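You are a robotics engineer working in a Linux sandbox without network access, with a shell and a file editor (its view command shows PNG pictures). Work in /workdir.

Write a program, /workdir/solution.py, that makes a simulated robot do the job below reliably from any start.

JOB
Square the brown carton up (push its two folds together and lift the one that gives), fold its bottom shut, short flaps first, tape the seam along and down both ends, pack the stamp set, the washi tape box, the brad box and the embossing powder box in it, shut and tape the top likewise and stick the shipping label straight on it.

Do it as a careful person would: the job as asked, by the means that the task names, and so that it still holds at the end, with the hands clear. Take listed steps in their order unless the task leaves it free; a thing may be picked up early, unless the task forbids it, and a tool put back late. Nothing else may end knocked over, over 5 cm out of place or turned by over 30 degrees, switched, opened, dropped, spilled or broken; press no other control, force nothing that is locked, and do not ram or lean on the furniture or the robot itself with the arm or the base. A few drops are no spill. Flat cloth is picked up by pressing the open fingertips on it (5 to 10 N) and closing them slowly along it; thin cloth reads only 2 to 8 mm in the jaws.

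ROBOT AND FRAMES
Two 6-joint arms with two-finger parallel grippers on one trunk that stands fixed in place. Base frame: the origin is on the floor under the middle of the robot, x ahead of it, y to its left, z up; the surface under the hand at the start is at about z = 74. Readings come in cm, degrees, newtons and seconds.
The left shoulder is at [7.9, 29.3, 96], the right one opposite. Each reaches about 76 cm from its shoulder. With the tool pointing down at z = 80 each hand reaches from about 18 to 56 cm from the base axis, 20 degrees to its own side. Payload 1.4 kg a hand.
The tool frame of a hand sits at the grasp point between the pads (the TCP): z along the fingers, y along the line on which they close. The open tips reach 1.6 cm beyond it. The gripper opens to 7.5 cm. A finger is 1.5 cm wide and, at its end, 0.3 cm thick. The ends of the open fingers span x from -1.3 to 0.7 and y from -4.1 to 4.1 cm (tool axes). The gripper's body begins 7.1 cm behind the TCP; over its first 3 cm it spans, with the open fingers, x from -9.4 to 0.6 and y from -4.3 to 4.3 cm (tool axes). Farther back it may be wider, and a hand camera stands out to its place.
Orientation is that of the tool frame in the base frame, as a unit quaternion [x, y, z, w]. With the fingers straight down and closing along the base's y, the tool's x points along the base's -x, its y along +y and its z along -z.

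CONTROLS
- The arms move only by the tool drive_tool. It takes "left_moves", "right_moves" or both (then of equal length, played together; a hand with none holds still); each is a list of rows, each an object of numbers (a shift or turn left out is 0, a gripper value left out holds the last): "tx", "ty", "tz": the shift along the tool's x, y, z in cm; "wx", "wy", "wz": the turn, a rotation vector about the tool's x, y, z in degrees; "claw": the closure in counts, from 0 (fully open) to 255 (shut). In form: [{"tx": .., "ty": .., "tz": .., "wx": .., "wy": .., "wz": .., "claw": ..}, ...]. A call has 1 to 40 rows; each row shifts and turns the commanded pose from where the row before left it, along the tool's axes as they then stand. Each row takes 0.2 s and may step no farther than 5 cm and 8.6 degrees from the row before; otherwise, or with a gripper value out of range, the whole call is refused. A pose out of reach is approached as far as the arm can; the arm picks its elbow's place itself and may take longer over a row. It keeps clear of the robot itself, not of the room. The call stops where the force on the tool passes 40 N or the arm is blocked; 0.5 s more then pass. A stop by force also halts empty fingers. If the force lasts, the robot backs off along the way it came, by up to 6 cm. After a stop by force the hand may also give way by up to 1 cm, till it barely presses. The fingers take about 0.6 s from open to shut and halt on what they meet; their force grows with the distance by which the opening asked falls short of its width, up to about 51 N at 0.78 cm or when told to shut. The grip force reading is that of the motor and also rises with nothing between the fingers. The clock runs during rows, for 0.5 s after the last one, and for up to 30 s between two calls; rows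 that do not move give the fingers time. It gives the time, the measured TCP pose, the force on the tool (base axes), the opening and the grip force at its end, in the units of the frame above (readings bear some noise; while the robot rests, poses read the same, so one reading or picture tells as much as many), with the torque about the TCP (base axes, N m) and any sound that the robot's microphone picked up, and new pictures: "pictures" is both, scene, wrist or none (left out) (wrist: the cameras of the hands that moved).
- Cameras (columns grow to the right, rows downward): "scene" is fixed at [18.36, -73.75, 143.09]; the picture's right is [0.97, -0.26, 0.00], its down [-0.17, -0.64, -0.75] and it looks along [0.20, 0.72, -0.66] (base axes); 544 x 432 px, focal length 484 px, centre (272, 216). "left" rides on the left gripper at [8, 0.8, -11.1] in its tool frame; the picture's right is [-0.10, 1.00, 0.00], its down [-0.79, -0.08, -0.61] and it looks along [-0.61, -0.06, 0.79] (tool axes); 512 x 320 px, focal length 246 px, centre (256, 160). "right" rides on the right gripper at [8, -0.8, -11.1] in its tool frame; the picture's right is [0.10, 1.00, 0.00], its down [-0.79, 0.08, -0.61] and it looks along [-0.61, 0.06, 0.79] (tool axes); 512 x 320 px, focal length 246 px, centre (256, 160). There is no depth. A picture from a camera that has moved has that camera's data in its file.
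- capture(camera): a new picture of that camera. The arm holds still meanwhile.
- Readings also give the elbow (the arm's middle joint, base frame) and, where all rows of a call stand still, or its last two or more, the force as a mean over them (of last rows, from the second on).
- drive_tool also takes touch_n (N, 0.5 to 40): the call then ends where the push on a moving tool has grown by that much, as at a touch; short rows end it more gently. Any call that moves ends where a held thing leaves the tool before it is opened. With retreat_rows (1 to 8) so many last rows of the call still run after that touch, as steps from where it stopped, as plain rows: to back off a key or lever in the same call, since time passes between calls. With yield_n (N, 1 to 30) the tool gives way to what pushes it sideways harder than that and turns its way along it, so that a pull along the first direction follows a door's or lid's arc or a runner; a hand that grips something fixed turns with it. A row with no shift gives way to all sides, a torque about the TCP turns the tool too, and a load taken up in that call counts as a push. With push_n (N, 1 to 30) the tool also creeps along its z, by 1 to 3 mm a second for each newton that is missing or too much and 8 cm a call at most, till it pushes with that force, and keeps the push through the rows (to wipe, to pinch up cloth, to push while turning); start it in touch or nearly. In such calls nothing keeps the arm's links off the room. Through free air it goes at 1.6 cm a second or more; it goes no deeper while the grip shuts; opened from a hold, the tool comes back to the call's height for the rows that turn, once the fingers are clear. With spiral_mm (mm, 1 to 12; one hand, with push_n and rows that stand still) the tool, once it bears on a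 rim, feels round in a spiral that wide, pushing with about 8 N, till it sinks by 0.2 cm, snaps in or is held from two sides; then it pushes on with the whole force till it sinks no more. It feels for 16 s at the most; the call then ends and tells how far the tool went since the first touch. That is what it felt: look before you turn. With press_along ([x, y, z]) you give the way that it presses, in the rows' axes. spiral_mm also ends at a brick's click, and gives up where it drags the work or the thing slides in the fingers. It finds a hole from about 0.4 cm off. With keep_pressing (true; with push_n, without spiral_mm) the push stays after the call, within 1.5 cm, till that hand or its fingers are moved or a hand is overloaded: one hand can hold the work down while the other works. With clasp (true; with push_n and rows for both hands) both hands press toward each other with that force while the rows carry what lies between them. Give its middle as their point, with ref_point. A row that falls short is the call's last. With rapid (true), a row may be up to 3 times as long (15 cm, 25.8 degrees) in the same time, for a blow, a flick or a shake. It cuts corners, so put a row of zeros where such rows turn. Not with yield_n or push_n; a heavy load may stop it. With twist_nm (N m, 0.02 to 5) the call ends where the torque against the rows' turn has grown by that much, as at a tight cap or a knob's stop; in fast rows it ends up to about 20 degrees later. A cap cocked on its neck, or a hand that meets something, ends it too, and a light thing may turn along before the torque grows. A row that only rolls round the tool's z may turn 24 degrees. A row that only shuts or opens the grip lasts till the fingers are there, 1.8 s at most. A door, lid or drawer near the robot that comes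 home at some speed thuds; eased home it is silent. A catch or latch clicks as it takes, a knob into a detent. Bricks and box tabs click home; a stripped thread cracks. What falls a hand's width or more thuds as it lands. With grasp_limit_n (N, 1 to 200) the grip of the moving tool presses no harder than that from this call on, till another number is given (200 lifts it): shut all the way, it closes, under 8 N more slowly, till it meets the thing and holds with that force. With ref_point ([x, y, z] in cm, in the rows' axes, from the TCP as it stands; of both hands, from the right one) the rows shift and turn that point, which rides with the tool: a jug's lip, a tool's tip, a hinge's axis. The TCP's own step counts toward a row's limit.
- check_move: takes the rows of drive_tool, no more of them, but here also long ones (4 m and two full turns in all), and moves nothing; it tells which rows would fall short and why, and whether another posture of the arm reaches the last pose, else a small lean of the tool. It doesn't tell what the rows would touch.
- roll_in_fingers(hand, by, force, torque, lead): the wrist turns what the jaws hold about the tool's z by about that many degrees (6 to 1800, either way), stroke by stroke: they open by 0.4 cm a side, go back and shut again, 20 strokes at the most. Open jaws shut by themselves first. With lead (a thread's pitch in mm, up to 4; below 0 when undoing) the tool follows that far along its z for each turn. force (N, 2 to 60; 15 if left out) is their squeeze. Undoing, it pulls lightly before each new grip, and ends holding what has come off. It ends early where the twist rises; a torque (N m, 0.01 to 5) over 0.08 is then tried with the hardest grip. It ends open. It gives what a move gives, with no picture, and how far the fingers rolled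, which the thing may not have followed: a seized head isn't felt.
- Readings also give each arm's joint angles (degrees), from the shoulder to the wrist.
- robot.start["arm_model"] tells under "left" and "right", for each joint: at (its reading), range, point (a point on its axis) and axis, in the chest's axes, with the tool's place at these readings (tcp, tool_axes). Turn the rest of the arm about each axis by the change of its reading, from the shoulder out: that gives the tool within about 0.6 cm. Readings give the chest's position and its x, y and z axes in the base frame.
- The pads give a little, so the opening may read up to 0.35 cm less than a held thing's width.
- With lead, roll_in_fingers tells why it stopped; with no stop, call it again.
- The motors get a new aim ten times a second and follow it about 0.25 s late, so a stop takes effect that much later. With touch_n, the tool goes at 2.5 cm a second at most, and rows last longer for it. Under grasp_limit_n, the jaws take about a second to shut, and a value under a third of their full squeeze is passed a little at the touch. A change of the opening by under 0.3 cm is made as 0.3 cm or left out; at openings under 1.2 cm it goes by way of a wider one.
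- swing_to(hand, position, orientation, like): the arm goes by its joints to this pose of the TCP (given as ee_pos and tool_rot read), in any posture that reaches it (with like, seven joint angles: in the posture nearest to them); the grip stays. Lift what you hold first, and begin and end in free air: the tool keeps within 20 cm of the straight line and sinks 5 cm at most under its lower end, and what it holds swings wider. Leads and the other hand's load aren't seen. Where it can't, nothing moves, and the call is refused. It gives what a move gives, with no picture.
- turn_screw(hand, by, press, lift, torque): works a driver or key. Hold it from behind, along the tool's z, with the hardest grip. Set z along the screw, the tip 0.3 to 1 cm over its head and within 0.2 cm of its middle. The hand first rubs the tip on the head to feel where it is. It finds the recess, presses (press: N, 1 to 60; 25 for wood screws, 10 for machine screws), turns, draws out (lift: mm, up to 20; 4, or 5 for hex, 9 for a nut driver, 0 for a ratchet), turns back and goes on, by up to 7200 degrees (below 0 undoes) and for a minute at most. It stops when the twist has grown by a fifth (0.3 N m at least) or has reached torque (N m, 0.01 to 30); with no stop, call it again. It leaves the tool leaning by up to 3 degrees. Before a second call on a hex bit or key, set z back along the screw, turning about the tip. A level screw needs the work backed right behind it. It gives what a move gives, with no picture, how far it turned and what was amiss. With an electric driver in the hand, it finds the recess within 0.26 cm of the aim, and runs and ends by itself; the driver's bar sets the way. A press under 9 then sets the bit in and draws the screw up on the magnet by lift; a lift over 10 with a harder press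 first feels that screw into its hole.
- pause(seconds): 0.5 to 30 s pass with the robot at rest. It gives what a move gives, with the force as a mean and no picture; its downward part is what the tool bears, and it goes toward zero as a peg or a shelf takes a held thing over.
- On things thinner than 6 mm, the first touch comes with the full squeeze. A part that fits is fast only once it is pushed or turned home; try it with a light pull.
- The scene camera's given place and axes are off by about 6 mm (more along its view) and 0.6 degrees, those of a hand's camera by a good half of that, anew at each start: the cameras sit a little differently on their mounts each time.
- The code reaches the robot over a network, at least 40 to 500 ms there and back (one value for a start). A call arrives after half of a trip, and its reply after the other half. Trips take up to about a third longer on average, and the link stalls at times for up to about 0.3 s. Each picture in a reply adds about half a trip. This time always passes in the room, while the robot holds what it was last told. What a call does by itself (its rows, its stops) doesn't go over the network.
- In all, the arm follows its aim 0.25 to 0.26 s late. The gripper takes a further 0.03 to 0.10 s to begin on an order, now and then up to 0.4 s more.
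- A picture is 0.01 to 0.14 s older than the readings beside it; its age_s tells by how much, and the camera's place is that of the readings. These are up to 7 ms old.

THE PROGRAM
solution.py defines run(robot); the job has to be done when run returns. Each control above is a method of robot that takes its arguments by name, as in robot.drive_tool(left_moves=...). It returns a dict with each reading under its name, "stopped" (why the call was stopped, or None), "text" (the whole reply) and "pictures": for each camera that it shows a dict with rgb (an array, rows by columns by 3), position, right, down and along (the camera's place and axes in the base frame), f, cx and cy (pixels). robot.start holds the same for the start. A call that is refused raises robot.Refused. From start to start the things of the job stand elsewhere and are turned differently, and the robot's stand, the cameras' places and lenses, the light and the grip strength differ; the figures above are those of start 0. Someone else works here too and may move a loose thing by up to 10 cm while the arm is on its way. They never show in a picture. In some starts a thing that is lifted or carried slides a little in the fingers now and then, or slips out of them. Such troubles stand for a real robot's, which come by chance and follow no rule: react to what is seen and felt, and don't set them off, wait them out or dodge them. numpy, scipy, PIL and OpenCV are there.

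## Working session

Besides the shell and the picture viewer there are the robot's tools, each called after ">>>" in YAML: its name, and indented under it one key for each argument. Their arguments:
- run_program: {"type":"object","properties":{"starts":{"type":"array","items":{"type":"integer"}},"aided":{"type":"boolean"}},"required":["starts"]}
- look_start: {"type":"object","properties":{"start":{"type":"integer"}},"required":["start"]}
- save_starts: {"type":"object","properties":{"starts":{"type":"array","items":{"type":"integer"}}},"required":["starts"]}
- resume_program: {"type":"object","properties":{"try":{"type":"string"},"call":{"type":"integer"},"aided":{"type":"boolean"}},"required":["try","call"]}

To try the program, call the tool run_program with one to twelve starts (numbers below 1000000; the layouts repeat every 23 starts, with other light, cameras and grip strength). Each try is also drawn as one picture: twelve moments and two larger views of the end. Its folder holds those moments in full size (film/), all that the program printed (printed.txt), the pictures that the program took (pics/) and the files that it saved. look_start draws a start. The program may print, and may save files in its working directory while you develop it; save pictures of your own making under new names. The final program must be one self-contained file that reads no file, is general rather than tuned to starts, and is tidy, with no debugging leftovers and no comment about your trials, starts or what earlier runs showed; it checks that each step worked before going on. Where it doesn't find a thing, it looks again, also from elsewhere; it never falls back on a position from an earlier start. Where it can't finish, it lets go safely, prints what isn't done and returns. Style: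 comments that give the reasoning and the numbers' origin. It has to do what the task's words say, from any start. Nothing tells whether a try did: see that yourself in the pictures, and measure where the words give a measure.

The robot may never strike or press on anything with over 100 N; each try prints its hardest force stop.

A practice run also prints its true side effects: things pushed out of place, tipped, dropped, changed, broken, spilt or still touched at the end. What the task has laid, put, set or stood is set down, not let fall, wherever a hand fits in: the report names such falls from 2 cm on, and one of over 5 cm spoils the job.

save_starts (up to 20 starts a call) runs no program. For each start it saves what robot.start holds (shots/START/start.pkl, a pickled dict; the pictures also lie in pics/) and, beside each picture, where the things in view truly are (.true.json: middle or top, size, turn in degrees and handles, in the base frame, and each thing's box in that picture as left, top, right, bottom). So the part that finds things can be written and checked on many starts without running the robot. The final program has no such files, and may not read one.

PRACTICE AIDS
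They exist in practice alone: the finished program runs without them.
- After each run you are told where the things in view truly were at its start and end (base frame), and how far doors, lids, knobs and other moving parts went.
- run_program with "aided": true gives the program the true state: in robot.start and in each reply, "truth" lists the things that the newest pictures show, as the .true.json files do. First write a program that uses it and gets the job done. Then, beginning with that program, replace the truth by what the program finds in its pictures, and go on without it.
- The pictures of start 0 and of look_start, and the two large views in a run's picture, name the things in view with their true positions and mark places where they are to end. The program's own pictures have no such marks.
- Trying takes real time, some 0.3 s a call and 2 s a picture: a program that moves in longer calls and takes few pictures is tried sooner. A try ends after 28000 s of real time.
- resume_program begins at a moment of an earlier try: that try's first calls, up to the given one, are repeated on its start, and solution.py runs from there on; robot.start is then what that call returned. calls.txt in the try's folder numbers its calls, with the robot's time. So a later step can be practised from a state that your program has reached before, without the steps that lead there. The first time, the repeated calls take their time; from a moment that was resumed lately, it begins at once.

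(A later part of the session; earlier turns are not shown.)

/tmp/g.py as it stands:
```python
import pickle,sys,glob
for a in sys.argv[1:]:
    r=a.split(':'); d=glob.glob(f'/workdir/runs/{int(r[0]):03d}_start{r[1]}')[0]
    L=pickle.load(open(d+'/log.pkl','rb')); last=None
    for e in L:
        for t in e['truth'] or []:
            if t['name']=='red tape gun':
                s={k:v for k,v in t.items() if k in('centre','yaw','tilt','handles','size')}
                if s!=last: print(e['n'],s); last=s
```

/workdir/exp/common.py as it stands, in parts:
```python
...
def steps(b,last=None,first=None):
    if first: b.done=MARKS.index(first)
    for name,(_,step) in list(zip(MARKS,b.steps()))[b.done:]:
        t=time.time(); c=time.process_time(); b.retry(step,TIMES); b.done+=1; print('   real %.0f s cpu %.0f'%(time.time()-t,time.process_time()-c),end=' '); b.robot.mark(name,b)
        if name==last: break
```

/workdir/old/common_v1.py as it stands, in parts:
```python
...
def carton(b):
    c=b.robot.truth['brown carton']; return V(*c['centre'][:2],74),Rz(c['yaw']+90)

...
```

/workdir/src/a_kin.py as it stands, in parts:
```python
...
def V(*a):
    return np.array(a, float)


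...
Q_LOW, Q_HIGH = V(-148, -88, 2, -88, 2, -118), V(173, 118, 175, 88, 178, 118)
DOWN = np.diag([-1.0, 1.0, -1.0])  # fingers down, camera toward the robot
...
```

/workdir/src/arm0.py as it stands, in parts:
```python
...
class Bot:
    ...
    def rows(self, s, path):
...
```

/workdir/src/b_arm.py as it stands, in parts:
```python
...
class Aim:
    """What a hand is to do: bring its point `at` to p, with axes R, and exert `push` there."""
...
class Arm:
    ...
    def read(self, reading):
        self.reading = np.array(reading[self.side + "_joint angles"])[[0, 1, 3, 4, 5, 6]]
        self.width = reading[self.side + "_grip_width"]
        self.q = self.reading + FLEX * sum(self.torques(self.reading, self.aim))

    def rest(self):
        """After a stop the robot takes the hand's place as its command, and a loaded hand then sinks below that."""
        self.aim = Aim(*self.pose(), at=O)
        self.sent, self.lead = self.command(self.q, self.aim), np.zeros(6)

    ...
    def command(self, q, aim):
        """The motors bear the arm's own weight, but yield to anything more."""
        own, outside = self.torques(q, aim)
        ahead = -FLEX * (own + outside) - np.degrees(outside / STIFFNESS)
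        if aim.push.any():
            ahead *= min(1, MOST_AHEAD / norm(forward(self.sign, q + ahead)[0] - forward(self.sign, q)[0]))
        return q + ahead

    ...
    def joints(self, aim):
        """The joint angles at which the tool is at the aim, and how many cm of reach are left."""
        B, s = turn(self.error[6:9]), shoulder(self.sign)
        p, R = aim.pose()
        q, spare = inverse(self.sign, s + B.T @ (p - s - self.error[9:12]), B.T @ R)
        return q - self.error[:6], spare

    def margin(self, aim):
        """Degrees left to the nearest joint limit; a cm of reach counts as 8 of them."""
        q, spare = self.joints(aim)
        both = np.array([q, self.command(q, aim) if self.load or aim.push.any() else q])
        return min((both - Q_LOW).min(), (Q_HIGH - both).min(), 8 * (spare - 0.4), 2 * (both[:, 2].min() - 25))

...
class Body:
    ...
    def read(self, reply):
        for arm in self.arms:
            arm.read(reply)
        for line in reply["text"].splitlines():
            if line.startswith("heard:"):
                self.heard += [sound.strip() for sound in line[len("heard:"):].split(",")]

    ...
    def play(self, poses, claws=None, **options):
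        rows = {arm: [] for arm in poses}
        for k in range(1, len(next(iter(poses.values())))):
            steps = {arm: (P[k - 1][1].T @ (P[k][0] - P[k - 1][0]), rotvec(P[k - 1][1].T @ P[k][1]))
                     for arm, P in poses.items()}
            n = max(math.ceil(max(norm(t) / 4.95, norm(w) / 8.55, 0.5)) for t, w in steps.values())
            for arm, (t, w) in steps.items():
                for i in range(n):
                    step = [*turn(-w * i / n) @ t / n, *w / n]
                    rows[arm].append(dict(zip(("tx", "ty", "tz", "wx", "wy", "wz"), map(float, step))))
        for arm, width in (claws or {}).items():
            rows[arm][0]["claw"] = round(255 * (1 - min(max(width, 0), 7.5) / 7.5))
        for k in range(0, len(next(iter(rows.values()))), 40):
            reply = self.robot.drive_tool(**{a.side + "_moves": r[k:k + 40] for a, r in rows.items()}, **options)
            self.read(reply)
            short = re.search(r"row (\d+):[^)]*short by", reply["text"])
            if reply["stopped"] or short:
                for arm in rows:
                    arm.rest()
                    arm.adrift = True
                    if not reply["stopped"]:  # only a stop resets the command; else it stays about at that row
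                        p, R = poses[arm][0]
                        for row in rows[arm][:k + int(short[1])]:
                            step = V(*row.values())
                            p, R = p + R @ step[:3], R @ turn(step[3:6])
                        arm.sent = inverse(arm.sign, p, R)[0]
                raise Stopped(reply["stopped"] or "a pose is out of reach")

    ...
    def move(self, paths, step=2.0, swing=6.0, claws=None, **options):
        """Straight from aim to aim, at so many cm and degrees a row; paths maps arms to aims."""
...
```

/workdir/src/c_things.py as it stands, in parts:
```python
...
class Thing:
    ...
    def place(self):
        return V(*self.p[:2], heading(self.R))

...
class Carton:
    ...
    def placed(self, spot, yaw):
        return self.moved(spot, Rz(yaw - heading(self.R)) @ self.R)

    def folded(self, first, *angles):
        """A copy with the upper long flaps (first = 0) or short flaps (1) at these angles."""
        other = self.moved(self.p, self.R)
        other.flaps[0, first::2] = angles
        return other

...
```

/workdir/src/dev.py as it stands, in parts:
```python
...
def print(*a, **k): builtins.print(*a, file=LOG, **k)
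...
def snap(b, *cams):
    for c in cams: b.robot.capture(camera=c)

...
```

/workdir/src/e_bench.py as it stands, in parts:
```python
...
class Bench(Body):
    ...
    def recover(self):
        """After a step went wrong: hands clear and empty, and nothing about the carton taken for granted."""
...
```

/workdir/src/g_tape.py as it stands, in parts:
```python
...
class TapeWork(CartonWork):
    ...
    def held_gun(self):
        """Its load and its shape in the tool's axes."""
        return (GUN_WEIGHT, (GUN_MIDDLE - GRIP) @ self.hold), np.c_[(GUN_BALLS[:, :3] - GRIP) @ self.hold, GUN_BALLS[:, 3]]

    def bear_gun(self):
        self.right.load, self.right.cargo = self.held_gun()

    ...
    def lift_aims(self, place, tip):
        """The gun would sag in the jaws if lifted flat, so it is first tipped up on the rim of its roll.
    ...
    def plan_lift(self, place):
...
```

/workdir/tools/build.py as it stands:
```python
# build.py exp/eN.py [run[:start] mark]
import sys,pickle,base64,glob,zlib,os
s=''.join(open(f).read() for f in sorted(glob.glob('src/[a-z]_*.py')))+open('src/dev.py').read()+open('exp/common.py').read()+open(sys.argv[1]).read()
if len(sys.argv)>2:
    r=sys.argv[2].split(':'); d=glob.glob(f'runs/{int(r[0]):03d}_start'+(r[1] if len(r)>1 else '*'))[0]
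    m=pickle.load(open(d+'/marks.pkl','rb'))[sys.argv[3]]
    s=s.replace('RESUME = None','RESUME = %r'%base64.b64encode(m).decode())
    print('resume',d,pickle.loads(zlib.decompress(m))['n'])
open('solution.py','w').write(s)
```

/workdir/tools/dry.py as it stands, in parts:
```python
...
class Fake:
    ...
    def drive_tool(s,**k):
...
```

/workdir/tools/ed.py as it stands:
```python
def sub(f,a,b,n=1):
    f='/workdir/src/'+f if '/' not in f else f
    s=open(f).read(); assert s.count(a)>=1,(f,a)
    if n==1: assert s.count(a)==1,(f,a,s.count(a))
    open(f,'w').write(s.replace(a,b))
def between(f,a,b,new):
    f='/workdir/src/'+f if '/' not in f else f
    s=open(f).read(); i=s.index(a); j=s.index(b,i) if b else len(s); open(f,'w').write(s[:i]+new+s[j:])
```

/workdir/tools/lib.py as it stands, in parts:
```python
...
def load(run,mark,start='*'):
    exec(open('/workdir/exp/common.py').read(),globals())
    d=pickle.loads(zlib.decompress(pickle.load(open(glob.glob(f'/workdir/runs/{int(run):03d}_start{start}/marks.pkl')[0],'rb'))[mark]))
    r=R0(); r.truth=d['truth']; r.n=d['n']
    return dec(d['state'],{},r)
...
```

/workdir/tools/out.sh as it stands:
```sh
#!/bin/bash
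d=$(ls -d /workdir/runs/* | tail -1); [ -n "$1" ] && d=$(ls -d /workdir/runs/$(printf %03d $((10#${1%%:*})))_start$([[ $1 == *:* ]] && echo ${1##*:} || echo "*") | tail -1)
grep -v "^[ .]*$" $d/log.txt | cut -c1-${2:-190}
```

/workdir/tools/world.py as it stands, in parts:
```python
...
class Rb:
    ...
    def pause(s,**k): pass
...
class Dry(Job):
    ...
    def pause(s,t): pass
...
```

```bash
cd /workdir && tools/out.sh 118:19 170 | grep -v "heard: rip'\|check" | tail -62; python /tmp/g.py 118:19
```

```text
#955 bring -1.0 C(42.0,-22.0,35.0 s90) 2.0 
#963 clamp 20.7 ((38 15) (30 30)) [-0.1 0.2 -0.0] [-0.2 0.2 -0.2] 
#964 carried true(42.1,-21.9,79.6,33.6) s88 b:90/90/90/90 t:96/89/53/53
#965 carried true(42.0,-21.8,79.0,33.1) s88 b:90/90/90/90 t:96/89/53/53
#972 watch C(42.0,-22.0,33.6 s90) 0.36 [54.0 96.0 54.0 87.0] true(42.0,-21.8,79.0,33.1) s88 b:90/90/90/90 t:96/89/53/53
#977 confirm tape  [-0.4 0.2 -1.3] 0.73 
#986 seize tape  2.2 [0.3 -0.4 0.1] 
#994 watch C(41.9,-21.7,33.3 s90) 0.3 [54.0 96.0 54.0 87.0] true(42.0,-21.8,79.0,33.1) s88 b:90/90/90/90 t:96/89/53/53
#994 gun 1.5 1.7 3 lateral error 0.71
#999 press [0.1 0.6 0.2] 
#1003 roll (-11.5 -5.6 20 4) [0.1 -12.2 -6.0] 
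   >>#1004 ['heard: rip, snap, rip']
#1004 roll (-12.2 -3.2 20 6.0 -1) [0.1 -12.3 -3.4] 
#1005 roll (-12.2 -0.5 20 4 -1) [0.2 -12.2 -0.6] 
#1006 roll (-12.2 0.2 20 3 -0.5) [-0.1 -12.0 -0.0] 
#1007 roll (-12.2 0.8 20 3 -0.5) [0.0 -11.9 0.5] 
#1008 roll (-12.2 1.4 20 3 -0.5) [-0.7 -8.7 2.3] 
#1009 roll (-8.7 1.9 20 0.5 6) [-0.1 -7.5 2.0] 
#1010 roll (-7 2.0 15 1 6) [0.2 -6.2 1.9] 
#1011 roll (-3.5 1.9 5 1 6) [-0.1 -2.3 1.8] 
#1012 press [-0.3 0.3 -0.6] 
#1014 press [-0.6 0.5 0.4] 
#1015 roll (0 1.8 -5 1 6) [0.1 1.2 1.8] 
#1016 roll (3 1.8 -15 1 6) [0.2 3.8 1.8] 
#1017 roll (6 1.8 -33 1 6) [0.3 6.6 1.7] 
#1018 roll (9.5 1.7 -55 1 6) [0.5 11.8 0.0] 
#1019 roll (10.0 0.042 -55 0.5 3) [0.0 11.7 -1.5] 
#1020 roll (11.7 -2.5 -55 -1.5 0.5) [-0.4 12.0 -3.0] 
#1021 roll (12.0 -3.2 -55 -6 1) [-0.7 11.2 -3.3] 
#1021 heard (rip rip rip rip rip rip rip rip rip rip) 
#1022 roll (12.0 -5.6 -55 -6 1) [-0.3 11.2 -5.4] 
   >>#1023 ['heard: snap']
#1023 roll (14.5 5 -22) [0.6 14.6 5.2] 
#1024 press [-0.2 0.4 -0.6] 
   >>#1029 ["right hand out of reach, approached as far as the arm can: row 1 (row 1: the arm can't take that pose from this posture; short by 0.0 cm and 3.0 degrees)"]
Trying again: a pose is out of reach
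#1042 watch C(42.9,-22.5,36.7 s90) 0.27 [90.0 96.0 90.0 87.0] true(42.9,-22.6,79.0,34.9) s88 b:90/90/90/90 t:96/90/90/90
#1042 bare [0.0 0.0 1.0] [22.8 23.0 22.5 22.4 22.2 23.3 23.0 22.9 23.0 22.7 22.6 22.9 22.7 22.8 23.2 22.4 22.7 23.4 23.1] 
#1042 bare [0.0 1.0 0.0] [19.2 16.8 17.2 15.7] 
#1042 bare [-0.0 -1.0 -0.0] [8.5 7.9 8.0 9.5] 
   real 119 s cpu 22 MARK taped2 1042 t 1971.6
#1047 confirm tape  [1.2 0.7 -0.9] 1.2 
#1056 seize tape  2.2 [0.1 -0.2 0.2] 
   real 16 s cpu 1 MARK restored 1069 t 2004.5
#1081 peeled 0.01 
#1084 label [-4.4 -0.0 -6.0] 0.81 1 
#1104 watch C(42.7,-23.0,35.7 s90) 0.38 [90.0 96.0 90.0 87.0] true(42.9,-22.5,79.0,35.0) s88 b:90/90/90/90 t:96/90/90/90
#1106 label [-0.0 -0.3 -0.5] 0.99 1 
   real 54 s cpu 5 MARK labelled 1106 t 2092.8
   real 2 s cpu 0 MARK end 1108 t 2098.9
960 {'centre': [50.5, -59.5, 76.9], 'size': [30.7, 12.5, 5.8], 'yaw': 18.0, 'tilt': 0, 'handles': [[42.1, -64.0, 76.9]]}
991 {'centre': [56.9, -45.2, 95.8], 'size': [30.7, 12.5, 5.8], 'yaw': 110.0, 'tilt': 94, 'handles': [[57.2, -47.0, 105.2]]}
994 {'centre': [57.0, -45.2, 95.8], 'size': [30.7, 12.5, 5.8], 'yaw': 110.0, 'tilt': 94, 'handles': [[57.2, -47.0, 105.2]]}
996 {'centre': [57.0, -45.2, 95.9], 'size': [30.7, 12.5, 5.8], 'yaw': 110.0, 'tilt': 95, 'handles': [[57.3, -47.0, 105.2]]}
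998 {'centre': [57.0, -45.2, 95.9], 'size': [30.7, 12.5, 5.8], 'yaw': 110.0, 'tilt': 95, 'handles': [[57.3, -46.9, 105.2]]}
1037 {'centre': [51.6, -60.5, 76.9], 'size': [30.7, 12.5, 5.8], 'yaw': 16.0, 'tilt': 0, 'handles': [[43.1, -64.7, 76.9]]}
1062 {'centre': [47.0, -52.4, 76.9], 'size': [30.7, 12.5, 5.8], 'yaw': 12.0, 'tilt': 0, 'handles': [[38.2, -56.0, 76.9]]}
```

```bash
cd /workdir && sed -n 1024,1033p runs/118_start19/calls.txt; cat > /tmp/t4.py <<'EOF'
exec(open('/workdir/tools/lib.py').read())
import builtins; print=builtins.print
b=load(111,'shut2',19); arm=b.right
pl=b.gun.place(); print(pl,b.plan_lift(pl),Q_LOW,Q_HIGH)
for tip in (60,52,45):
  for load_ in (None,b.held_gun()[0]):
    arm.load=load_
    for a in b.lift_aims(pl,tip):
        q=arm.joints(a)[0]; print(tip,bool(load_),np.round(q),np.round(arm.command(q,a)),round(arm.margin(a),1))
EOF
python /tmp/t4.py; grep -c "out of reach" runs/1[01]*/log.txt | grep -v ":0"; grep -h "out of reach, appr" runs/1[01]*/log.txt | cut -c1-200
```

```text
1024 1931.2 s drive_tool
1025 1936.3 s drive_tool
1026 1944.4 s drive_tool
1027 1946.8 s drive_tool
1028 1950.6 s drive_tool
1029 1952.4 s drive_tool
1030 1953.2 s drive_tool
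1031 1955.2 s drive_tool
1032 1956.0 s swing_to
1033 1959.3 s drive_tool
[ 49.56 -59.04  19.21] (60, np.float64(2.907951517556467)) [-148.  -88.    2.  -88.    2. -118.] [173. 118. 175.  88. 178. 118.]
60 False [-52.  56.  81.  35.  72. 111.] [-52.  55.  81.  35.  71. 111.] 7.4
60 False [-45.  42. 133. -58.  93. 103.] [-45.  42. 133. -59.  93. 103.] 15.2
60 False [-45.  23. 132. -38.  93. 103.] [-45.  22. 132. -39.  93. 103.] 15.2
60 True [-52.  56.  81.  35.  72. 111.] [-52.  54.  80.  33.  66. 111.] 7.3
60 True [-45.  42. 133. -58.  93. 103.] [-45.  40. 132. -66.  91. 106.] 11.8
60 True [-45.  23. 132. -38.  93. 103.] [-45.  20. 131. -46.  91. 106.] 11.8
52 False [-52.  56.  81.  35.  72. 111.] [-52.  55.  81.  35.  71. 111.] 7.4
52 False [-46.  39. 129. -44.  90. 105.] [-46.  39. 128. -44.  90. 105.] 12.9
52 False [-46.  22. 126. -24.  90. 105.] [-46.  22. 126. -25.  90. 105.] 12.8
52 True [-52.  56.  81.  35.  72. 111.] [-52.  54.  80.  33.  66. 111.] 7.3
52 True [-46.  39. 129. -44.  90. 105.] [-46.  37. 127. -51.  88. 108.] 9.8
52 True [-46.  22. 126. -24.  90. 105.] [-46.  20. 125. -31.  88. 108.] 9.8
45 False [-52.  56.  81.  35.  72. 111.] [-52.  55.  81.  35.  71. 111.] 7.4
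45 False [-47.  38. 124. -32.  88. 107.] [-47.  38. 123. -32.  88. 107.] 11.2
45 False [-47.  23. 120. -13.  88. 107.] [-47.  23. 120. -13.  88. 107.] 11.2
45 True [-52.  56.  81.  35.  72. 111.] [-52.  54.  80.  33.  66. 111.] 7.3
45 True [-47.  38. 124. -32.  88. 107.] [-47.  36. 122. -38.  85. 110.] 8.4
45 True [-47.  23. 120. -13.  88. 107.] [-47.  21. 119. -19.  85. 110.] 8.4
runs/100_start15/log.txt:9
runs/101_start0/log.txt:1
runs/109_start1/log.txt:1
runs/110_start1/log.txt:1
runs/111_start12/log.txt:2
runs/111_start18/log.txt:1
runs/111_start19/log.txt:2
runs/118_start19/log.txt:2
   >>#947 ['right hand out of reach, approached as far as the arm can: row 3 (row 3: joint 6 at its end (1 is at the shoulder); short by 1.0 cm and 4.0 degrees)']
   >>#948 ['right hand out of reach, approached as far as the arm can: row 1 (row 1: joint 6 at its end (1 is at the shoulder); short by 3.0 cm and 5.0 degrees)']
   >>#949 ["right hand out of reach, approached as far as the arm can: row 8 (row 8: the arm can't take that pose from this posture; short by 2.6 cm and 5.0 degrees)", 'stopped in row 9 (right hand): 
   >>#954 ['right hand out of reach, approached as far as the arm can: row 2 (row 2: joint 6 at its end (1 is at the shoulder); short by 1.1 cm and 1.0 degrees)']
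   >>#958 ['right hand out of reach, approached as far as the arm can: row 18 (row 18: joint 4 at its end (1 is at the shoulder); short by 0.9 cm and 5.0 degrees)']
   >>#959 ['left hand out of reach, approached as far as the arm can: row 5 (row 5: joint 4 at its end (1 is at the shoulder); short by 2.3 cm and 1.0 degrees)']
   >>#961 ['right hand out of reach, approached as far as the arm can: row 1 (row 1: joint 4 at its end (1 is at the shoulder); short by 1.5 cm and 6.0 degrees)']
   >>#964 ['right hand out of reach, approached as far as the arm can: row 13 (row 13: joint 4 at its end (1 is at the shoulder); short by 0.4 cm and 3.0 degrees)']
   >>#967 ['right hand out of reach, approached as far as the arm can: row 1 (row 1: joint 4 at its end (1 is at the shoulder); short by 1.8 cm and 7.0 degrees)']
   >>#458 ["right hand out of reach, approached as far as the arm can: row 1 (row 1: the arm can't take that pose from this posture; short by 0.0 cm and 3.0 degrees)"]
   >>#1029 ["right hand out of reach, approached as far as the arm can: row 1 (row 1: the arm can't take that pose from this posture; short by 0.0 cm and 3.0 degrees)"]
```

```bash
cd /workdir && cat > /tmp/e.py <<'EOF'
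exec(open('tools/ed.py').read())
f='src/b_arm.py'
sub(f,"""            if reply["stopped"] or short:
""","""            if reply["stopped"] or short and len(rows[arm]) > 1:  # a lone row only grips or trims
""")
EOF
python /tmp/e.py; cat > exp/r4.py <<'EOF'
FAILS=3
def main(b):
    b.strip_laid=True; b.fails=0; b.strips=1
    b.read(b.robot.start); b.carton=b.carton.placed((43,-23),35).folded(0,90,90); b.watched=[]
    b.gun_rest=V(49.6,-59.3,18.5); b.gun.p=None; b.put_back=b.lay_gun_down; b.bear_gun()
    for arm in b.arms:
        arm.aim=Aim(O,DOWN); arm.read(b.robot.start); arm.rest()
    try: b.move({b.right:b.lift_aims(b.gun_rest,60)[1]},step=1)
    except Stopped as e: print(e)
    b.recover()
    steps(b,'restored')
EOF
python tools/build.py exp/r4.py 111:19 shut2
```

```text
resume runs/111_start19 955
```

>>> resume_program:
  try: "111_start19"
  call: 1029
  aided: true

```text
start 19: the program ran to its end; ended at 1964 s after 8 calls; force stops 0; side effects: tape gun is still touched; picture: runs/119_start19/film.png
truly, at the start (base frame, cm): stamp set middle [41.1, 0.3, 75.5], turned -62.0 degrees; brown carton inside top [38.3, -15.8, 81.3], turned -90.0 degrees; washi tape box middle [35.0, 10.3, 75.9], turned 0.0 degrees; brad box middle [51.6, 3.4, 75.2], turned 120.0 degrees; embossing powder box middle [59.3, -6.8, 75.7], turned 103.0 degrees; shipping label middle [61.0, 6.2, 81.5], turned -90.0 degrees; brown carton back bottom flap middle [34.1, -29.7, 75.1], turned to 0.0 degrees (shut 90.0, open 0.0); brown carton front bottom flap middle [34.1, -15.8, 74.2], turned to 0.0 degrees (shut 90.0, open 0.0); brown carton left bottom flap middle [34.5, -12.7, 74.8], turned to 0.0 degrees (shut 90.0, open 0.0); brown carton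 right bottom flap middle [34.5, -32.8, 74.4], turned to -0.0 degrees (shut 90.0, open 0.0); brown carton back wall middle [42.5, -29.7, 75.1], turned to 178.0 degrees (shut 90.0, open 0.0); brown carton left wall middle [42.5, -12.7, 74.8], turned to 2.0 degrees (shut 90.0, open 0.0); brown carton right wall middle [42.5, -32.8, 74.4], turned to 2.0 degrees (shut 90.0, open 0.0); brown carton back top flap middle [50.9, -29.7, 75.1], turned to 0.0 degrees (shut 90.0, open 0.0); brown carton front top flap middle [50.9, -15.8, 74.2], turned to 0.0 degrees (shut 90.0, open 0.0); brown carton left top flap middle [50.5, -12.7, 74.8], turned to 0.0 degrees (shut 90.0, open 0.0)
truly, at the end (base frame, cm): shipping label middle [61.0, 6.2, 81.5], turned -90.0 degrees; red tape gun middle [48.2, -58.8, 84.7], turned 16.0 degrees; folded purple t-shirt middle [38.5, -81.9, 77.0], turned -89.0 degrees; folded purple t-shirt middle [39.1, -81.4, 75.0], turned -91.0 degrees; brown carton right wall middle [49.3, -31.1, 79.0], turned to 87.6 degrees (shut 90.0, open 0.0); brown carton right top flap middle [47.1, -28.3, 83.4], turned to 90.0 degrees (shut 90.0, open 0.0); brown carton back wall middle [37.7, -27.3, 79.0], turned to 92.4 degrees (shut 90.0, open 0.0); brown carton back top flap middle [40.6, -25.2, 83.8], turned to 90.2 degrees (shut 90.0, open 0.0); brown carton front top flap middle [46.1, -20.5, 83.8], turned to 90.3 degrees (shut 90.0, open 0.0)
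truly, parts that move: brown carton back bottom flap turns from 90 (shut) to 0 (open) degrees: 0 at the start, 0 to 0 on the way, 0 at the end; brown carton front bottom flap turns from 90 (shut) to 0 (open) degrees: 0 at the start, 0 to 0 on the way, 0 at the end; brown carton left bottom flap turns from 90 (shut) to 0 (open) degrees: 0 at the start, 0 to 0 on the way, 0 at the end; brown carton right bottom flap turns from 90 (shut) to 0 (open) degrees: -0 at the start, -0 to -0 on the way, -0 at the end; brown carton back wall turns from 90 (shut) to 0 (open) degrees: 178 at the start, 92.4 to 178 on the way, 92.4 at the end; brown carton left wall turns from 90 (shut) to 0 (open) degrees: 2 at the start, 2 to 2 on the way, 2 at the end; brown carton right wall turns from 90 (shut) to 0 (open) degrees: 2 at the start, 2 to 87.6 on the way, 87.6 at the end; brown carton back top flap turns from 90 (shut) to 0 (open) degrees: 0 at the start, 0 to 90.2 on the way, 90.2 at the end
recover in taped2 # 956
FAILED 15 ed in row 5 (right hand): the arm was blocked; the commanded pose is now the measured one
```

```bash
cd /workdir && tools/out.sh 119:19 170 | grep -v "heard: rip'\|check" | tail -32; python /tmp/g.py 119:19
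```

```text
   >>#960 ['stopped in row 5 (right hand): the arm was blocked; the commanded pose is now the measured one']
olution.py", line 1959, in lay_gun_down
    self.go({arm: up}, pace=0.7)
    ~~~~~~~^^^^^^^^^^^^^^^^^^^^^
  File "solution.py", line 1016, in go
    self.travel(aims, self.obstacles(*but), claws, pace)
    ~~~~~~~~~~~^^^^^^^^^^^^^^^^^^^^^^^^^^^^^^^^^^^^^^^^^
  File "solution.py", line 495, in travel
    self.send(commands, claws)
    ~~~~~~~~~^^^^^^^^^^^^^^^^^
  File "solution.py", line 357, in send
    self.play(poses, claws, **options)
    ~~~~~~~~~^^^^^^^^^^^^^^^^^^^^^^^^^
  File "solution.py", line 385, in play
    raise Stopped(reply["stopped"] or "a pose is out of reach")
<run_path>.Stopped: stopped in row 5 (right hand): the arm was blocked; the commanded pose is now the measured one
```

```bash
cd /workdir && cat > exp/r4.py <<'EOF'
FAILS=3
def main(b):
    r=b.robot; r.pause(seconds=0.5); snap(b,'scene','right')
    R=Rotation.from_quat(r.last['right_tool_rot']).as_matrix(); d=R.T@V(0,0,-1.0)
    for k in range(4):
        rep=r.drive_tool(right_moves=[dict(tx=d[0],ty=d[1],tz=d[2])]*(4 if k==0 else 2)); snap(b,'scene','right')
        if rep['stopped']: break
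    b.strip_laid=True; b.fails=0; b.strips=1
    b.carton=b.carton.placed((43,-23),35).folded(0,90,90); b.watched=[]
    b.gun_rest=V(49.6,-59.3,18.5); b.gun.p=None; b.put_back=b.lay_gun_down; b.bear_gun()
    for arm in b.arms:
        arm.aim=Aim(O,DOWN); arm.read(rep); arm.rest(); arm.adrift=True
    b.recover()
    steps(b,'restored')
EOF
python tools/build.py exp/r4.py 111:19 shut2
```

```text
resume runs/111_start19 955
```

>>> resume_program:
  try: "111_start19"
  call: 1029
  aided: true

```text
start 19: the program ran to its end; ended at 2022 s after 60 calls; force stops 0; side effects: none; picture: runs/120_start19/film.png
truly, at the start (base frame, cm): stamp set middle [41.1, 0.3, 75.5], turned -62.0 degrees; brown carton inside top [38.3, -15.8, 81.3], turned -90.0 degrees; washi tape box middle [35.0, 10.3, 75.9], turned 0.0 degrees; brad box middle [51.6, 3.4, 75.2], turned 120.0 degrees; embossing powder box middle [59.3, -6.8, 75.7], turned 103.0 degrees; shipping label middle [61.0, 6.2, 81.5], turned -90.0 degrees; brown carton back bottom flap middle [34.1, -29.7, 75.1], turned to 0.0 degrees (shut 90.0, open 0.0); brown carton front bottom flap middle [34.1, -15.8, 74.2], turned to 0.0 degrees (shut 90.0, open 0.0); brown carton left bottom flap middle [34.5, -12.7, 74.8], turned to 0.0 degrees (shut 90.0, open 0.0); brown carton right bottom flap middle [34.5, -32.8, 74.4], turned to -0.0 degrees (shut 90.0, open 0.0); brown carton back wall middle [42.5, -29.7, 75.1], turned to 178.0 degrees (shut 90.0, open 0.0); brown carton left wall middle [42.5, -12.7, 74.8], turned to 2.0 degrees (shut 90.0, open 0.0); brown carton right wall middle [42.5, -32.8, 74.4], turned to 2.0 degrees (shut 90.0, open 0.0); brown carton back top flap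 middle [50.9, -29.7, 75.1], turned to 0.0 degrees (shut 90.0, open 0.0); brown carton front top flap middle [50.9, -15.8, 74.2], turned to 0.0 degrees (shut 90.0, open 0.0); brown carton left top flap middle [50.5, -12.7, 74.8], turned to 0.0 degrees (shut 90.0, open 0.0)
truly, at the end (base frame, cm): brown carton middle [49.0, -18.5, 79.0], turned -54.0 degrees; shipping label middle [61.0, 6.2, 81.5], turned -90.0 degrees; red tape gun middle [46.9, -52.1, 76.9], turned 12.0 degrees; brown carton right wall middle [49.3, -31.1, 79.0], turned to 87.6 degrees (shut 90.0, open 0.0); brown carton back top flap middle [40.6, -25.2, 83.8], turned to 90.2 degrees (shut 90.0, open 0.0); brown carton back wall middle [37.7, -27.3, 79.0], turned to 92.4 degrees (shut 90.0, open 0.0); brown carton left top flap middle [39.6, -17.4, 83.0], turned to 95.9 degrees (shut 90.0, open 0.0); brown carton left wall middle [37.4, -14.6, 79.0], turned to 87.6 degrees (shut 90.0, open 0.0); brown carton front top flap middle [46.1, -20.5, 83.8], turned to 90.3 degrees (shut 90.0, open 0.0); folded purple t-shirt middle [38.5, -81.9, 77.0], turned -89.0 degrees; folded purple t-shirt middle [39.1, -81.4, 75.0], turned -91.0 degrees; carton leaflet middle [76.9, -22.7, 87.3], turned -90.0 degrees
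truly, parts that move: brown carton back bottom flap turns from 90 (shut) to 0 (open) degrees: 0 at the start, 0 to 0 on the way, 0 at the end; brown carton front bottom flap turns from 90 (shut) to 0 (open) degrees: 0 at the start, 0 to 0 on the way, 0 at the end; brown carton left bottom flap turns from 90 (shut) to 0 (open) degrees: 0 at the start, 0 to 0 on the way, 0 at the end; brown carton right bottom flap turns from 90 (shut) to 0 (open) degrees: -0 at the start, -0 to -0 on the way, -0 at the end; brown carton back wall turns from 90 (shut) to 0 (open) degrees: 178 at the start, 92.4 to 178 on the way, 92.4 at the end; brown carton left wall turns from 90 (shut) to 0 (open) degrees: 2 at the start, 2 to 87.6 on the way, 87.6 at the end; brown carton right wall turns from 90 (shut) to 0 (open) degrees: 2 at the start, 2 to 87.6 on the way, 87.6 at the end; brown carton back top flap turns from 90 (shut) to 0 (open) degrees: 0 at the start, 0 to 90.2 on the way, 90.2 at the end
recover in taped2 # 970
```

```bash
cd /workdir && tools/out.sh 120:19 170 | grep -v "heard: rip'\|check" | tail -32; python /tmp/g.py 120:19
```

```text
#990 watch C(43.3,-23.1,35.3 s90) 0.29 [90.0 96.0 90.0 87.0] true(43.3,-22.9,79.0,35.8) s88 b:90/90/90/90 t:96/90/90/90
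#990 bare [0.0 0.0 1.0] [23.4 22.2 21.8 23.3 22.6 23.4 22.9 23.0 22.6 22.9 22.4 23.7 22.8 22.8 23.2 23.1 22.9 23.7 23.1] 
#990 bare [0.0 1.0 0.0] [18.8 16.5 17.8 16.7] 
#990 bare [-0.0 -1.0 -0.0] [12.6 8.5 10.3 10.9] 
   real 10 s cpu 3 MARK taped2 990 t 1992.2
#995 confirm tape  [0.7 0.7 -2.9] 1.1 
#1004 seize tape  2.2 [-0.1 -0.3 0.1] 
   real 16 s cpu 1 MARK restored 1015 t 2022.0
957 {'centre': [51.5, -59.5, 89.7], 'size': [30.7, 12.5, 5.8], 'yaw': 16.0, 'tilt': 60, 'handles': [[42.7, -62.9, 91.1]]}
960 {'centre': [51.7, -59.7, 85.6], 'size': [30.7, 12.5, 5.8], 'yaw': 16.0, 'tilt': 60, 'handles': [[42.9, -63.1, 87.0]]}
963 {'centre': [51.6, -59.6, 83.3], 'size': [30.7, 12.5, 5.8], 'yaw': 16.0, 'tilt': 59, 'handles': [[42.8, -63.0, 84.7]]}
966 {'centre': [51.8, -59.5, 81.4], 'size': [30.7, 12.5, 5.8], 'yaw': 16.0, 'tilt': 59, 'handles': [[43.1, -63.0, 82.8]]}
967 {'centre': [51.8, -59.6, 81.4], 'size': [30.7, 12.5, 5.8], 'yaw': 16.0, 'tilt': 59, 'handles': [[43.1, -63.0, 82.9]]}
969 {'centre': [52.4, -59.9, 80.5], 'size': [30.7, 12.5, 5.8], 'yaw': 16.0, 'tilt': 60, 'handles': [[43.6, -63.3, 81.8]]}
985 {'centre': [51.0, -59.9, 76.9], 'size': [30.7, 12.5, 5.8], 'yaw': 16.0, 'tilt': 0, 'handles': [[42.5, -64.2, 76.9]]}
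1011 {'centre': [46.9, -52.1, 76.9], 'size': [30.7, 12.5, 5.8], 'yaw': 12.0, 'tilt': 0, 'handles': [[38.1, -55.8, 76.9]]}
```

```bash
cd /workdir && cat exp/full.py && cat tools/build.py && wc -l src/*.py && python tools/build.py exp/full.py && ls runs | tail -5 && nproc && free -g && df -h . | tail -1
```

```text
QUIET=()
def main(b):
    steps(b)
# build.py exp/eN.py [run[:start] mark]
import sys,pickle,base64,glob,zlib,os
s=''.join(open(f).read() for f in sorted(glob.glob('src/[a-z]_*.py')))+open('src/dev.py').read()+open('exp/common.py').read()+open(sys.argv[1]).read()
if len(sys.argv)>2:
    r=sys.argv[2].split(':'); d=glob.glob(f'runs/{int(r[0]):03d}_start'+(r[1] if len(r)>1 else '*'))[0]
    m=pickle.load(open(d+'/marks.pkl','rb'))[sys.argv[3]]
    s=s.replace('RESUME = None','RESUME = %r'%base64.b64encode(m).decode())
    print('resume',d,pickle.loads(zlib.decompress(m))['n'])
open('solution.py','w').write(s)
   163 src/a_kin.py
   142 src/arm0.py
   369 src/b_arm.py
   135 src/c_things.py
   295 src/d_see.py
    85 src/dev.py
   400 src/e_bench.py
   456 src/f_carton.py
   344 src/g_tape.py
   376 src/h_pack.py
   101 src/i_job.py
   119 src/kin.py
  2985 total
116_start9
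117_start9
118_start19
119_start19
120_start19
2
               total        used        free      shared  buff/cache   available
Mem:               3           0           3           0           0           3
Swap:              0           0           0
/dev/vda        252G  7.3G   74G   9% /
```

```bash
cd /workdir && cat src/dev.py && cat exp/common.py && cat src/i_job.py
```

```text
# ------------------------------------------------------------------ dev only
import pickle, base64, zlib, traceback, time
np.set_printoptions(precision=2, suppress=True, linewidth=200)
RESUME = None
import builtins
LOG = open('log.txt', 'w', buffering=1)
def print(*a, **k): builtins.print(*a, file=LOG, **k)
CAL = None

def enc(o, memo):
    if isinstance(o, Spy): return ('__spy__',)
    if isinstance(o, functools.partial): return ('__partial__', enc(o.func, memo), enc(o.args, memo))
    if type(o).__name__ == 'method': return ('__method__', enc(o.__self__, memo), o.__name__)
    if isinstance(o, (list, tuple)) and not hasattr(o, '_fields'): return type(o)(enc(x, memo) for x in o)
    if isinstance(o, dict): return ('__dict__', [(enc(k, memo), enc(v, memo)) for k, v in o.items()])
    if type(o).__name__ in globals() and globals()[type(o).__name__] is type(o) and hasattr(o, '__dict__'):
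        if id(o) in memo: return ('__ref__', id(o))
        memo[id(o)] = 1
        return ('__obj__', id(o), type(o).__name__, enc({k: v for k, v in o.__dict__.items() if not k.startswith('_')}, memo))
    return o

def dec(o, memo, spy):
    if isinstance(o, tuple) and len(o) and isinstance(o[0], str):
        if o[0] == '__spy__': return spy
        if o[0] == '__partial__': return functools.partial(dec(o[1], memo, spy), *dec(o[2], memo, spy))
        if o[0] == '__method__': return getattr(dec(o[1], memo, spy), o[2])
        if o[0] == '__dict__': return {dec(k, memo, spy): dec(v, memo, spy) for k, v in o[1]}
        if o[0] == '__ref__': return memo[o[1]]
        if o[0] == '__obj__':
            memo[o[1]] = x = object.__new__(globals()[o[2]]); x.__dict__.update(dec(o[3], memo, spy), **(dict(_blobs={}, _ridges={}) if o[2] == 'View' else {})); return x
    if isinstance(o, (list, tuple)): return type(o)(dec(x, memo, spy) for x in o)
    if isinstance(o, dict): return {k: dec(v, memo, spy) for k, v in o.items()}
    return o

class Spy:
    def __init__(s, robot):
        s.r = robot; s.start = robot.start; s.Refused = robot.Refused; s.n = 0; s.truth = {}; s.marks = {}; s.log = []; s.last = {}
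        s.take(robot.start, 'start')
    def take(s, r, tag):
        if 'left_ee_pos' in r: s.last = {k: v for k, v in r.items() if k not in ('pictures', 'truth', 'text')}
        for t in r.get('truth') or []: s.truth[t['name']] = t
        if r.get('pictures'):
            pics = {k: dict(v, rgb=cv2.imencode('.png', v['rgb'])[1]) for k, v in r['pictures'].items()}
            s.log.append(dict(n=s.n, tag=tag, pictures=pics, truth=r.get('truth'), last=s.last))
        if r.get('stopped') or 'short' in r.get('text', '') or 'sound' in r.get('text', '') or 'heard' in r.get('text', ''):
            print('   >>#%d' % s.n, [l[:230] for l in r['text'].split('\n') if not l.startswith(('left_', 'right_', 'chest', 'time_s', 'right joints', 'left joints', 'pictures', 'stops so'))])
        return r
    def __getattr__(s, name):
        f = getattr(s.r, name)
        def call(**k):
            r = f(**k); s.n += 1
            return s.take(r, k.get('camera', name))
        return call
    def mark(s, name, state):
        s.marks[name] = zlib.compress(pickle.dumps(dict(n=s.n, truth=s.truth, last=s.last, state=enc(state, {}))))
        print('MARK', name, s.n, 't', s.last.get('time_s'))
    def resume(s):
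        d = pickle.loads(zlib.decompress(base64.b64decode(RESUME))); s.n, s.truth, s.last = d['n'], d['truth'], d['last']
        return dec(d['state'], {}, s)
    def save(s):
        pickle.dump(s.marks, open('marks.pkl', 'wb')); pickle.dump(s.log, open('log.pkl', 'wb'))

def tell(b, *arms, tag=''):
    for a in arms or b.arms:
        print('#%d' % b.robot.n, tag, a.side[0], 'aim', np.round(a.aim.p, 1), 'err', a.point() - a.aim.p, np.round(rotvec(a.pose()[1] @ a.aim.R.T), 1), 'push', np.round(a.push(), 1), 'w', a.width, 'q', np.round(a.q).astype(int))

def snap(b, *cams):
    for c in cams: b.robot.capture(camera=c)

def angles(b, *cams):
    snap(b, *cams); T = b.robot.truth
    print('#%d   ang' % b.robot.n, ' '.join(f"{''.join(w[0] for w in n.split()[2:])}={t['now']:.0f}" for n, t in sorted(T.items()) if 'now' in t and not n.endswith(('back wall', 'left wall'))), [v for k, v in T.get('brown carton', {}).items() if k in ('centre', 'yaw', 'tilt')])

def run(robot):
    spy = Spy(robot); b = None
    try:
        b = spy.resume() if RESUME else begin(spy)
        main(b)
    except Exception:
        print(traceback.format_exc()[-700:]); builtins.print('FAILED', b.done, traceback.format_exc()[-90:])
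        for c in ('scene', 'left', 'right'): robot.capture(camera=c)
    finally:
        pass
        spy.save()

def fmt(a):
    if isinstance(a,Carton): return 'C(%.1f,%.1f,%.1f s%.0f)'%(*a.p[:2],heading(a.R),a.shear)
    if isinstance(a,Thing): return a.name[:5]
    if isinstance(a,(float,np.floating)): return '%.2g'%a if abs(a)<1 else '%.1f'%a
    if isinstance(a,np.ndarray): return '['+' '.join('%.1f'%x for x in a.ravel())+']'
    if isinstance(a,(tuple,list)): return '('+' '.join(map(fmt,a))+')'
    return str(a)
def truth_line(b):
    T=b.robot.truth
    if 'brown carton left wall' not in T or 'brown carton right wall' not in T: return ''
    l,r=[V(*T['brown carton %s wall'%s]['centre']) for s in SIDES]; y=(l-r)*np.sign((l-r)[1]); m=(l+r)/2
    A=lambda n:'%.0f'%T['brown carton '+n]['now'] if 'brown carton '+n in T else '?'
    return 'true(%.1f,%.1f,%.1f,%.1f) s%s'%(*m,np.degrees(np.arctan2(-y[0],y[1])),A('right wall'))+''.join(' %s:'%e[0]+'/'.join(A('%s %s flap'%(w,e)) for w in ('left','right','front','back')) for e in ('bottom','top'))
class Dev(Job):
    def recover(s):
        if MARKS[s.done]=='end': return Job.recover(s)
        s.fails=getattr(s,'fails',0)+1; builtins.print('recover in',MARKS[s.done],'#',s.robot.n)
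        if s.fails>FAILS: raise RuntimeError('too many failures')
        Job.recover(s)
    def note(s,tag,*a):
        extra=''
        if tag in ('lift','up','over','carried','shorts','flat') and FILM: snap(s,'scene','left')
        if tag in QUIET: return
        if tag in ('roll','press') and ROLLS: snap(s,*ROLLS); extra=truth_line(s)
        if tag=='pair' and PAIR: snap(s,'scene'); extra=truth_line(s)
        if tag in ('watch','shear','lift','up','over','carried','shorts','flat'): extra=truth_line(s)
        if tag=='gun':
            t=s.robot.truth.get('red tape gun'); T=s.robot.truth
            if t and 'brown carton left wall' in T and 'brown carton right wall' in T:
                G=s.right.pose()[1]@s.hold.T; hx=unit(V(*t['centre'])-V(*t['handles'][0])); rl=V(*t['centre'])+G@ROLLER+14.15*(hx@G[:,2])*G[:,2]
                l,r=[V(*T['brown carton %s wall'%k]['centre']) for k in SIDES]; y=unit((l-r)*np.sign((l-r)[1])); c=s.carton
                extra='lateral error %.2f'%((rl-(l+r)/2)@np.cross(y,Z)-(s.right.point()-c.p)@c.R[:,0])
        if tag=='flaps': extra=truth_line(s)
        if tag in ('peeled','hanging','laid'): snap(s,'scene','left','right')
        print('#%d'%s.robot.n,tag,*map(fmt,a),extra)
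MARKS='seen staged square up shut1 taped1 flip over spread stamp washi brad embos closed shut2 taped2 restored labelled end'.split()
TIMES=6; FAILS=7; FILM=False; PAIR=False; ROLLS=(); QUIET=('pair',)
def begin(spy):
    b=Dev(spy); b.done=0; return b
def steps(b,last=None,first=None):
    if first: b.done=MARKS.index(first)
    for name,(_,step) in list(zip(MARKS,b.steps()))[b.done:]:
        t=time.time(); c=time.process_time(); b.retry(step,TIMES); b.done+=1; print('   real %.0f s cpu %.0f'%(time.time()-t,time.process_time()-c),end=' '); b.robot.mark(name,b)
        if name==last: break


# --------------------------------------------------------------------- the job


class Job(PackWork):
    def rate_flaps(self, carton):
        if carton.flaps[0, ::2].max() >= 30:
            return self.plan_longs(carton)[1]
        rating = self.rate_deep(carton)
        for plan in [self.plan_shorts] * int(carton.flaps[0, 1::2].min() < 35) + [self.plan_longs]:
            rating = min(rating, plan(carton)[1]) if rating > 0 else rating
        return rating

    def measure_flaps(self):
        """The angles of the upper flaps: the long ones, and the short ones unless those hide them."""
        views, flaps = self.know_carton(), self.carton.flaps[0]
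        for k in (0, 2, 1, 3):
            if k % 2 == 0 or flaps[::2].max() < 30:
                flaps[k] = flap_angle(self.carton, views, k)
        self.note("flaps", flaps)
        return flaps[::2], flaps[1::2]

    def shut(self, deepest):
        """Fold the upper end's flaps, the short ones first. Unless these rest at 83 degrees, the long ones jam on them."""
        if self.measure_flaps()[0].min() > 40:
            return
        self.bring(self.rate_flaps, (15, 25, 5), V(41, -14))
        longs, shorts = self.measure_flaps()
        if longs.max() < 30:
            if shorts.min() < 35:
                self.fold_pair(self.plan_shorts(self.carton))
                if self.measure_flaps()[1].min() < 30:
                    raise Trouble("a short flap has not been folded")
            self.bend_shorts(deepest, 20)
            if self.measure_flaps()[1].min() < 72:
                raise Trouble("a short flap springs back too far")
        self.fold_pair(self.plan_longs(self.carton))
        if self.measure_flaps()[0].min() < 30:
            raise Trouble("a long flap has not been folded")

    def turn_over(self):
        """Name the other end the one in hand; upend() then brings it up."""
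        self.carton.R = self.carton.R @ Ry(180)
        self.carton.flaps = self.carton.flaps[::-1, [2, 1, 0, 3]]

    def open_wide(self):
        self.bring(lambda carton: min(self.rate_packing(carton), self.plan_shorts(carton, 40)[1]), (15, 5, 25), V(40, -20))
        self.spread_shorts()
        if self.measure_flaps()[1].max() > -12:
            raise Trouble("the short flaps do not stay spread")

    def retry(self, step, times=6):
        """Run a step, which begins by seeing how things stand, again if it goes wrong."""
        last = None
        for attempt in range(times):
            try:
                if last:
                    self.recover()
                if isinstance(last, NoRoom):
                    self.make_room()
                return step()
            except (Trouble, self.robot.Refused) as trouble:
                if attempt == times - 1:
                    raise
                print("Trying again:", trouble)
                last = trouble

    def steps(self):
        # At the top the short flaps cannot be bent as deep: the boxes lie under them.
        return [("find the things", self.survey),
                ("lay the tape gun ready", self.stage_gun),
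                ("square the carton", self.square_up),
                ("stand it bottom up", self.upend),
                ("fold the bottom shut", functools.partial(self.shut, 155)),
                ("tape the bottom", self.tape),
                ("take the top in hand", self.turn_over),
                ("stand it top up", self.upend),
                ("spread the top flaps", self.open_wide),
                *[("pack the " + name, functools.partial(self.pack, self.things[name])) for name in GOODS],
                ("slide the boxes together", self.close_up),
                ("fold the top shut", functools.partial(self.shut, 142)),
                ("tape the top", self.tape),
                ("put the tape gun back", self.restore_gun),
                ("stick the label on", self.stick_label),
                ("draw the hands back", self.recover)]


def run(robot):
    job = Job(robot)
    steps = job.steps()
    for k, (_, step) in enumerate(steps):
        try:
            job.retry(step)
        except Exception as error:  # whatever it was, nothing may be left hanging in a hand
            print("Giving up:", error)
            print("Not done:", "; ".join(name for name, _ in steps[k:-1]))
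            with contextlib.suppress(Trouble, robot.Refused):
                job.retry(job.recover, 3)
            return
    print("The carton is packed, taped and labelled.")
```

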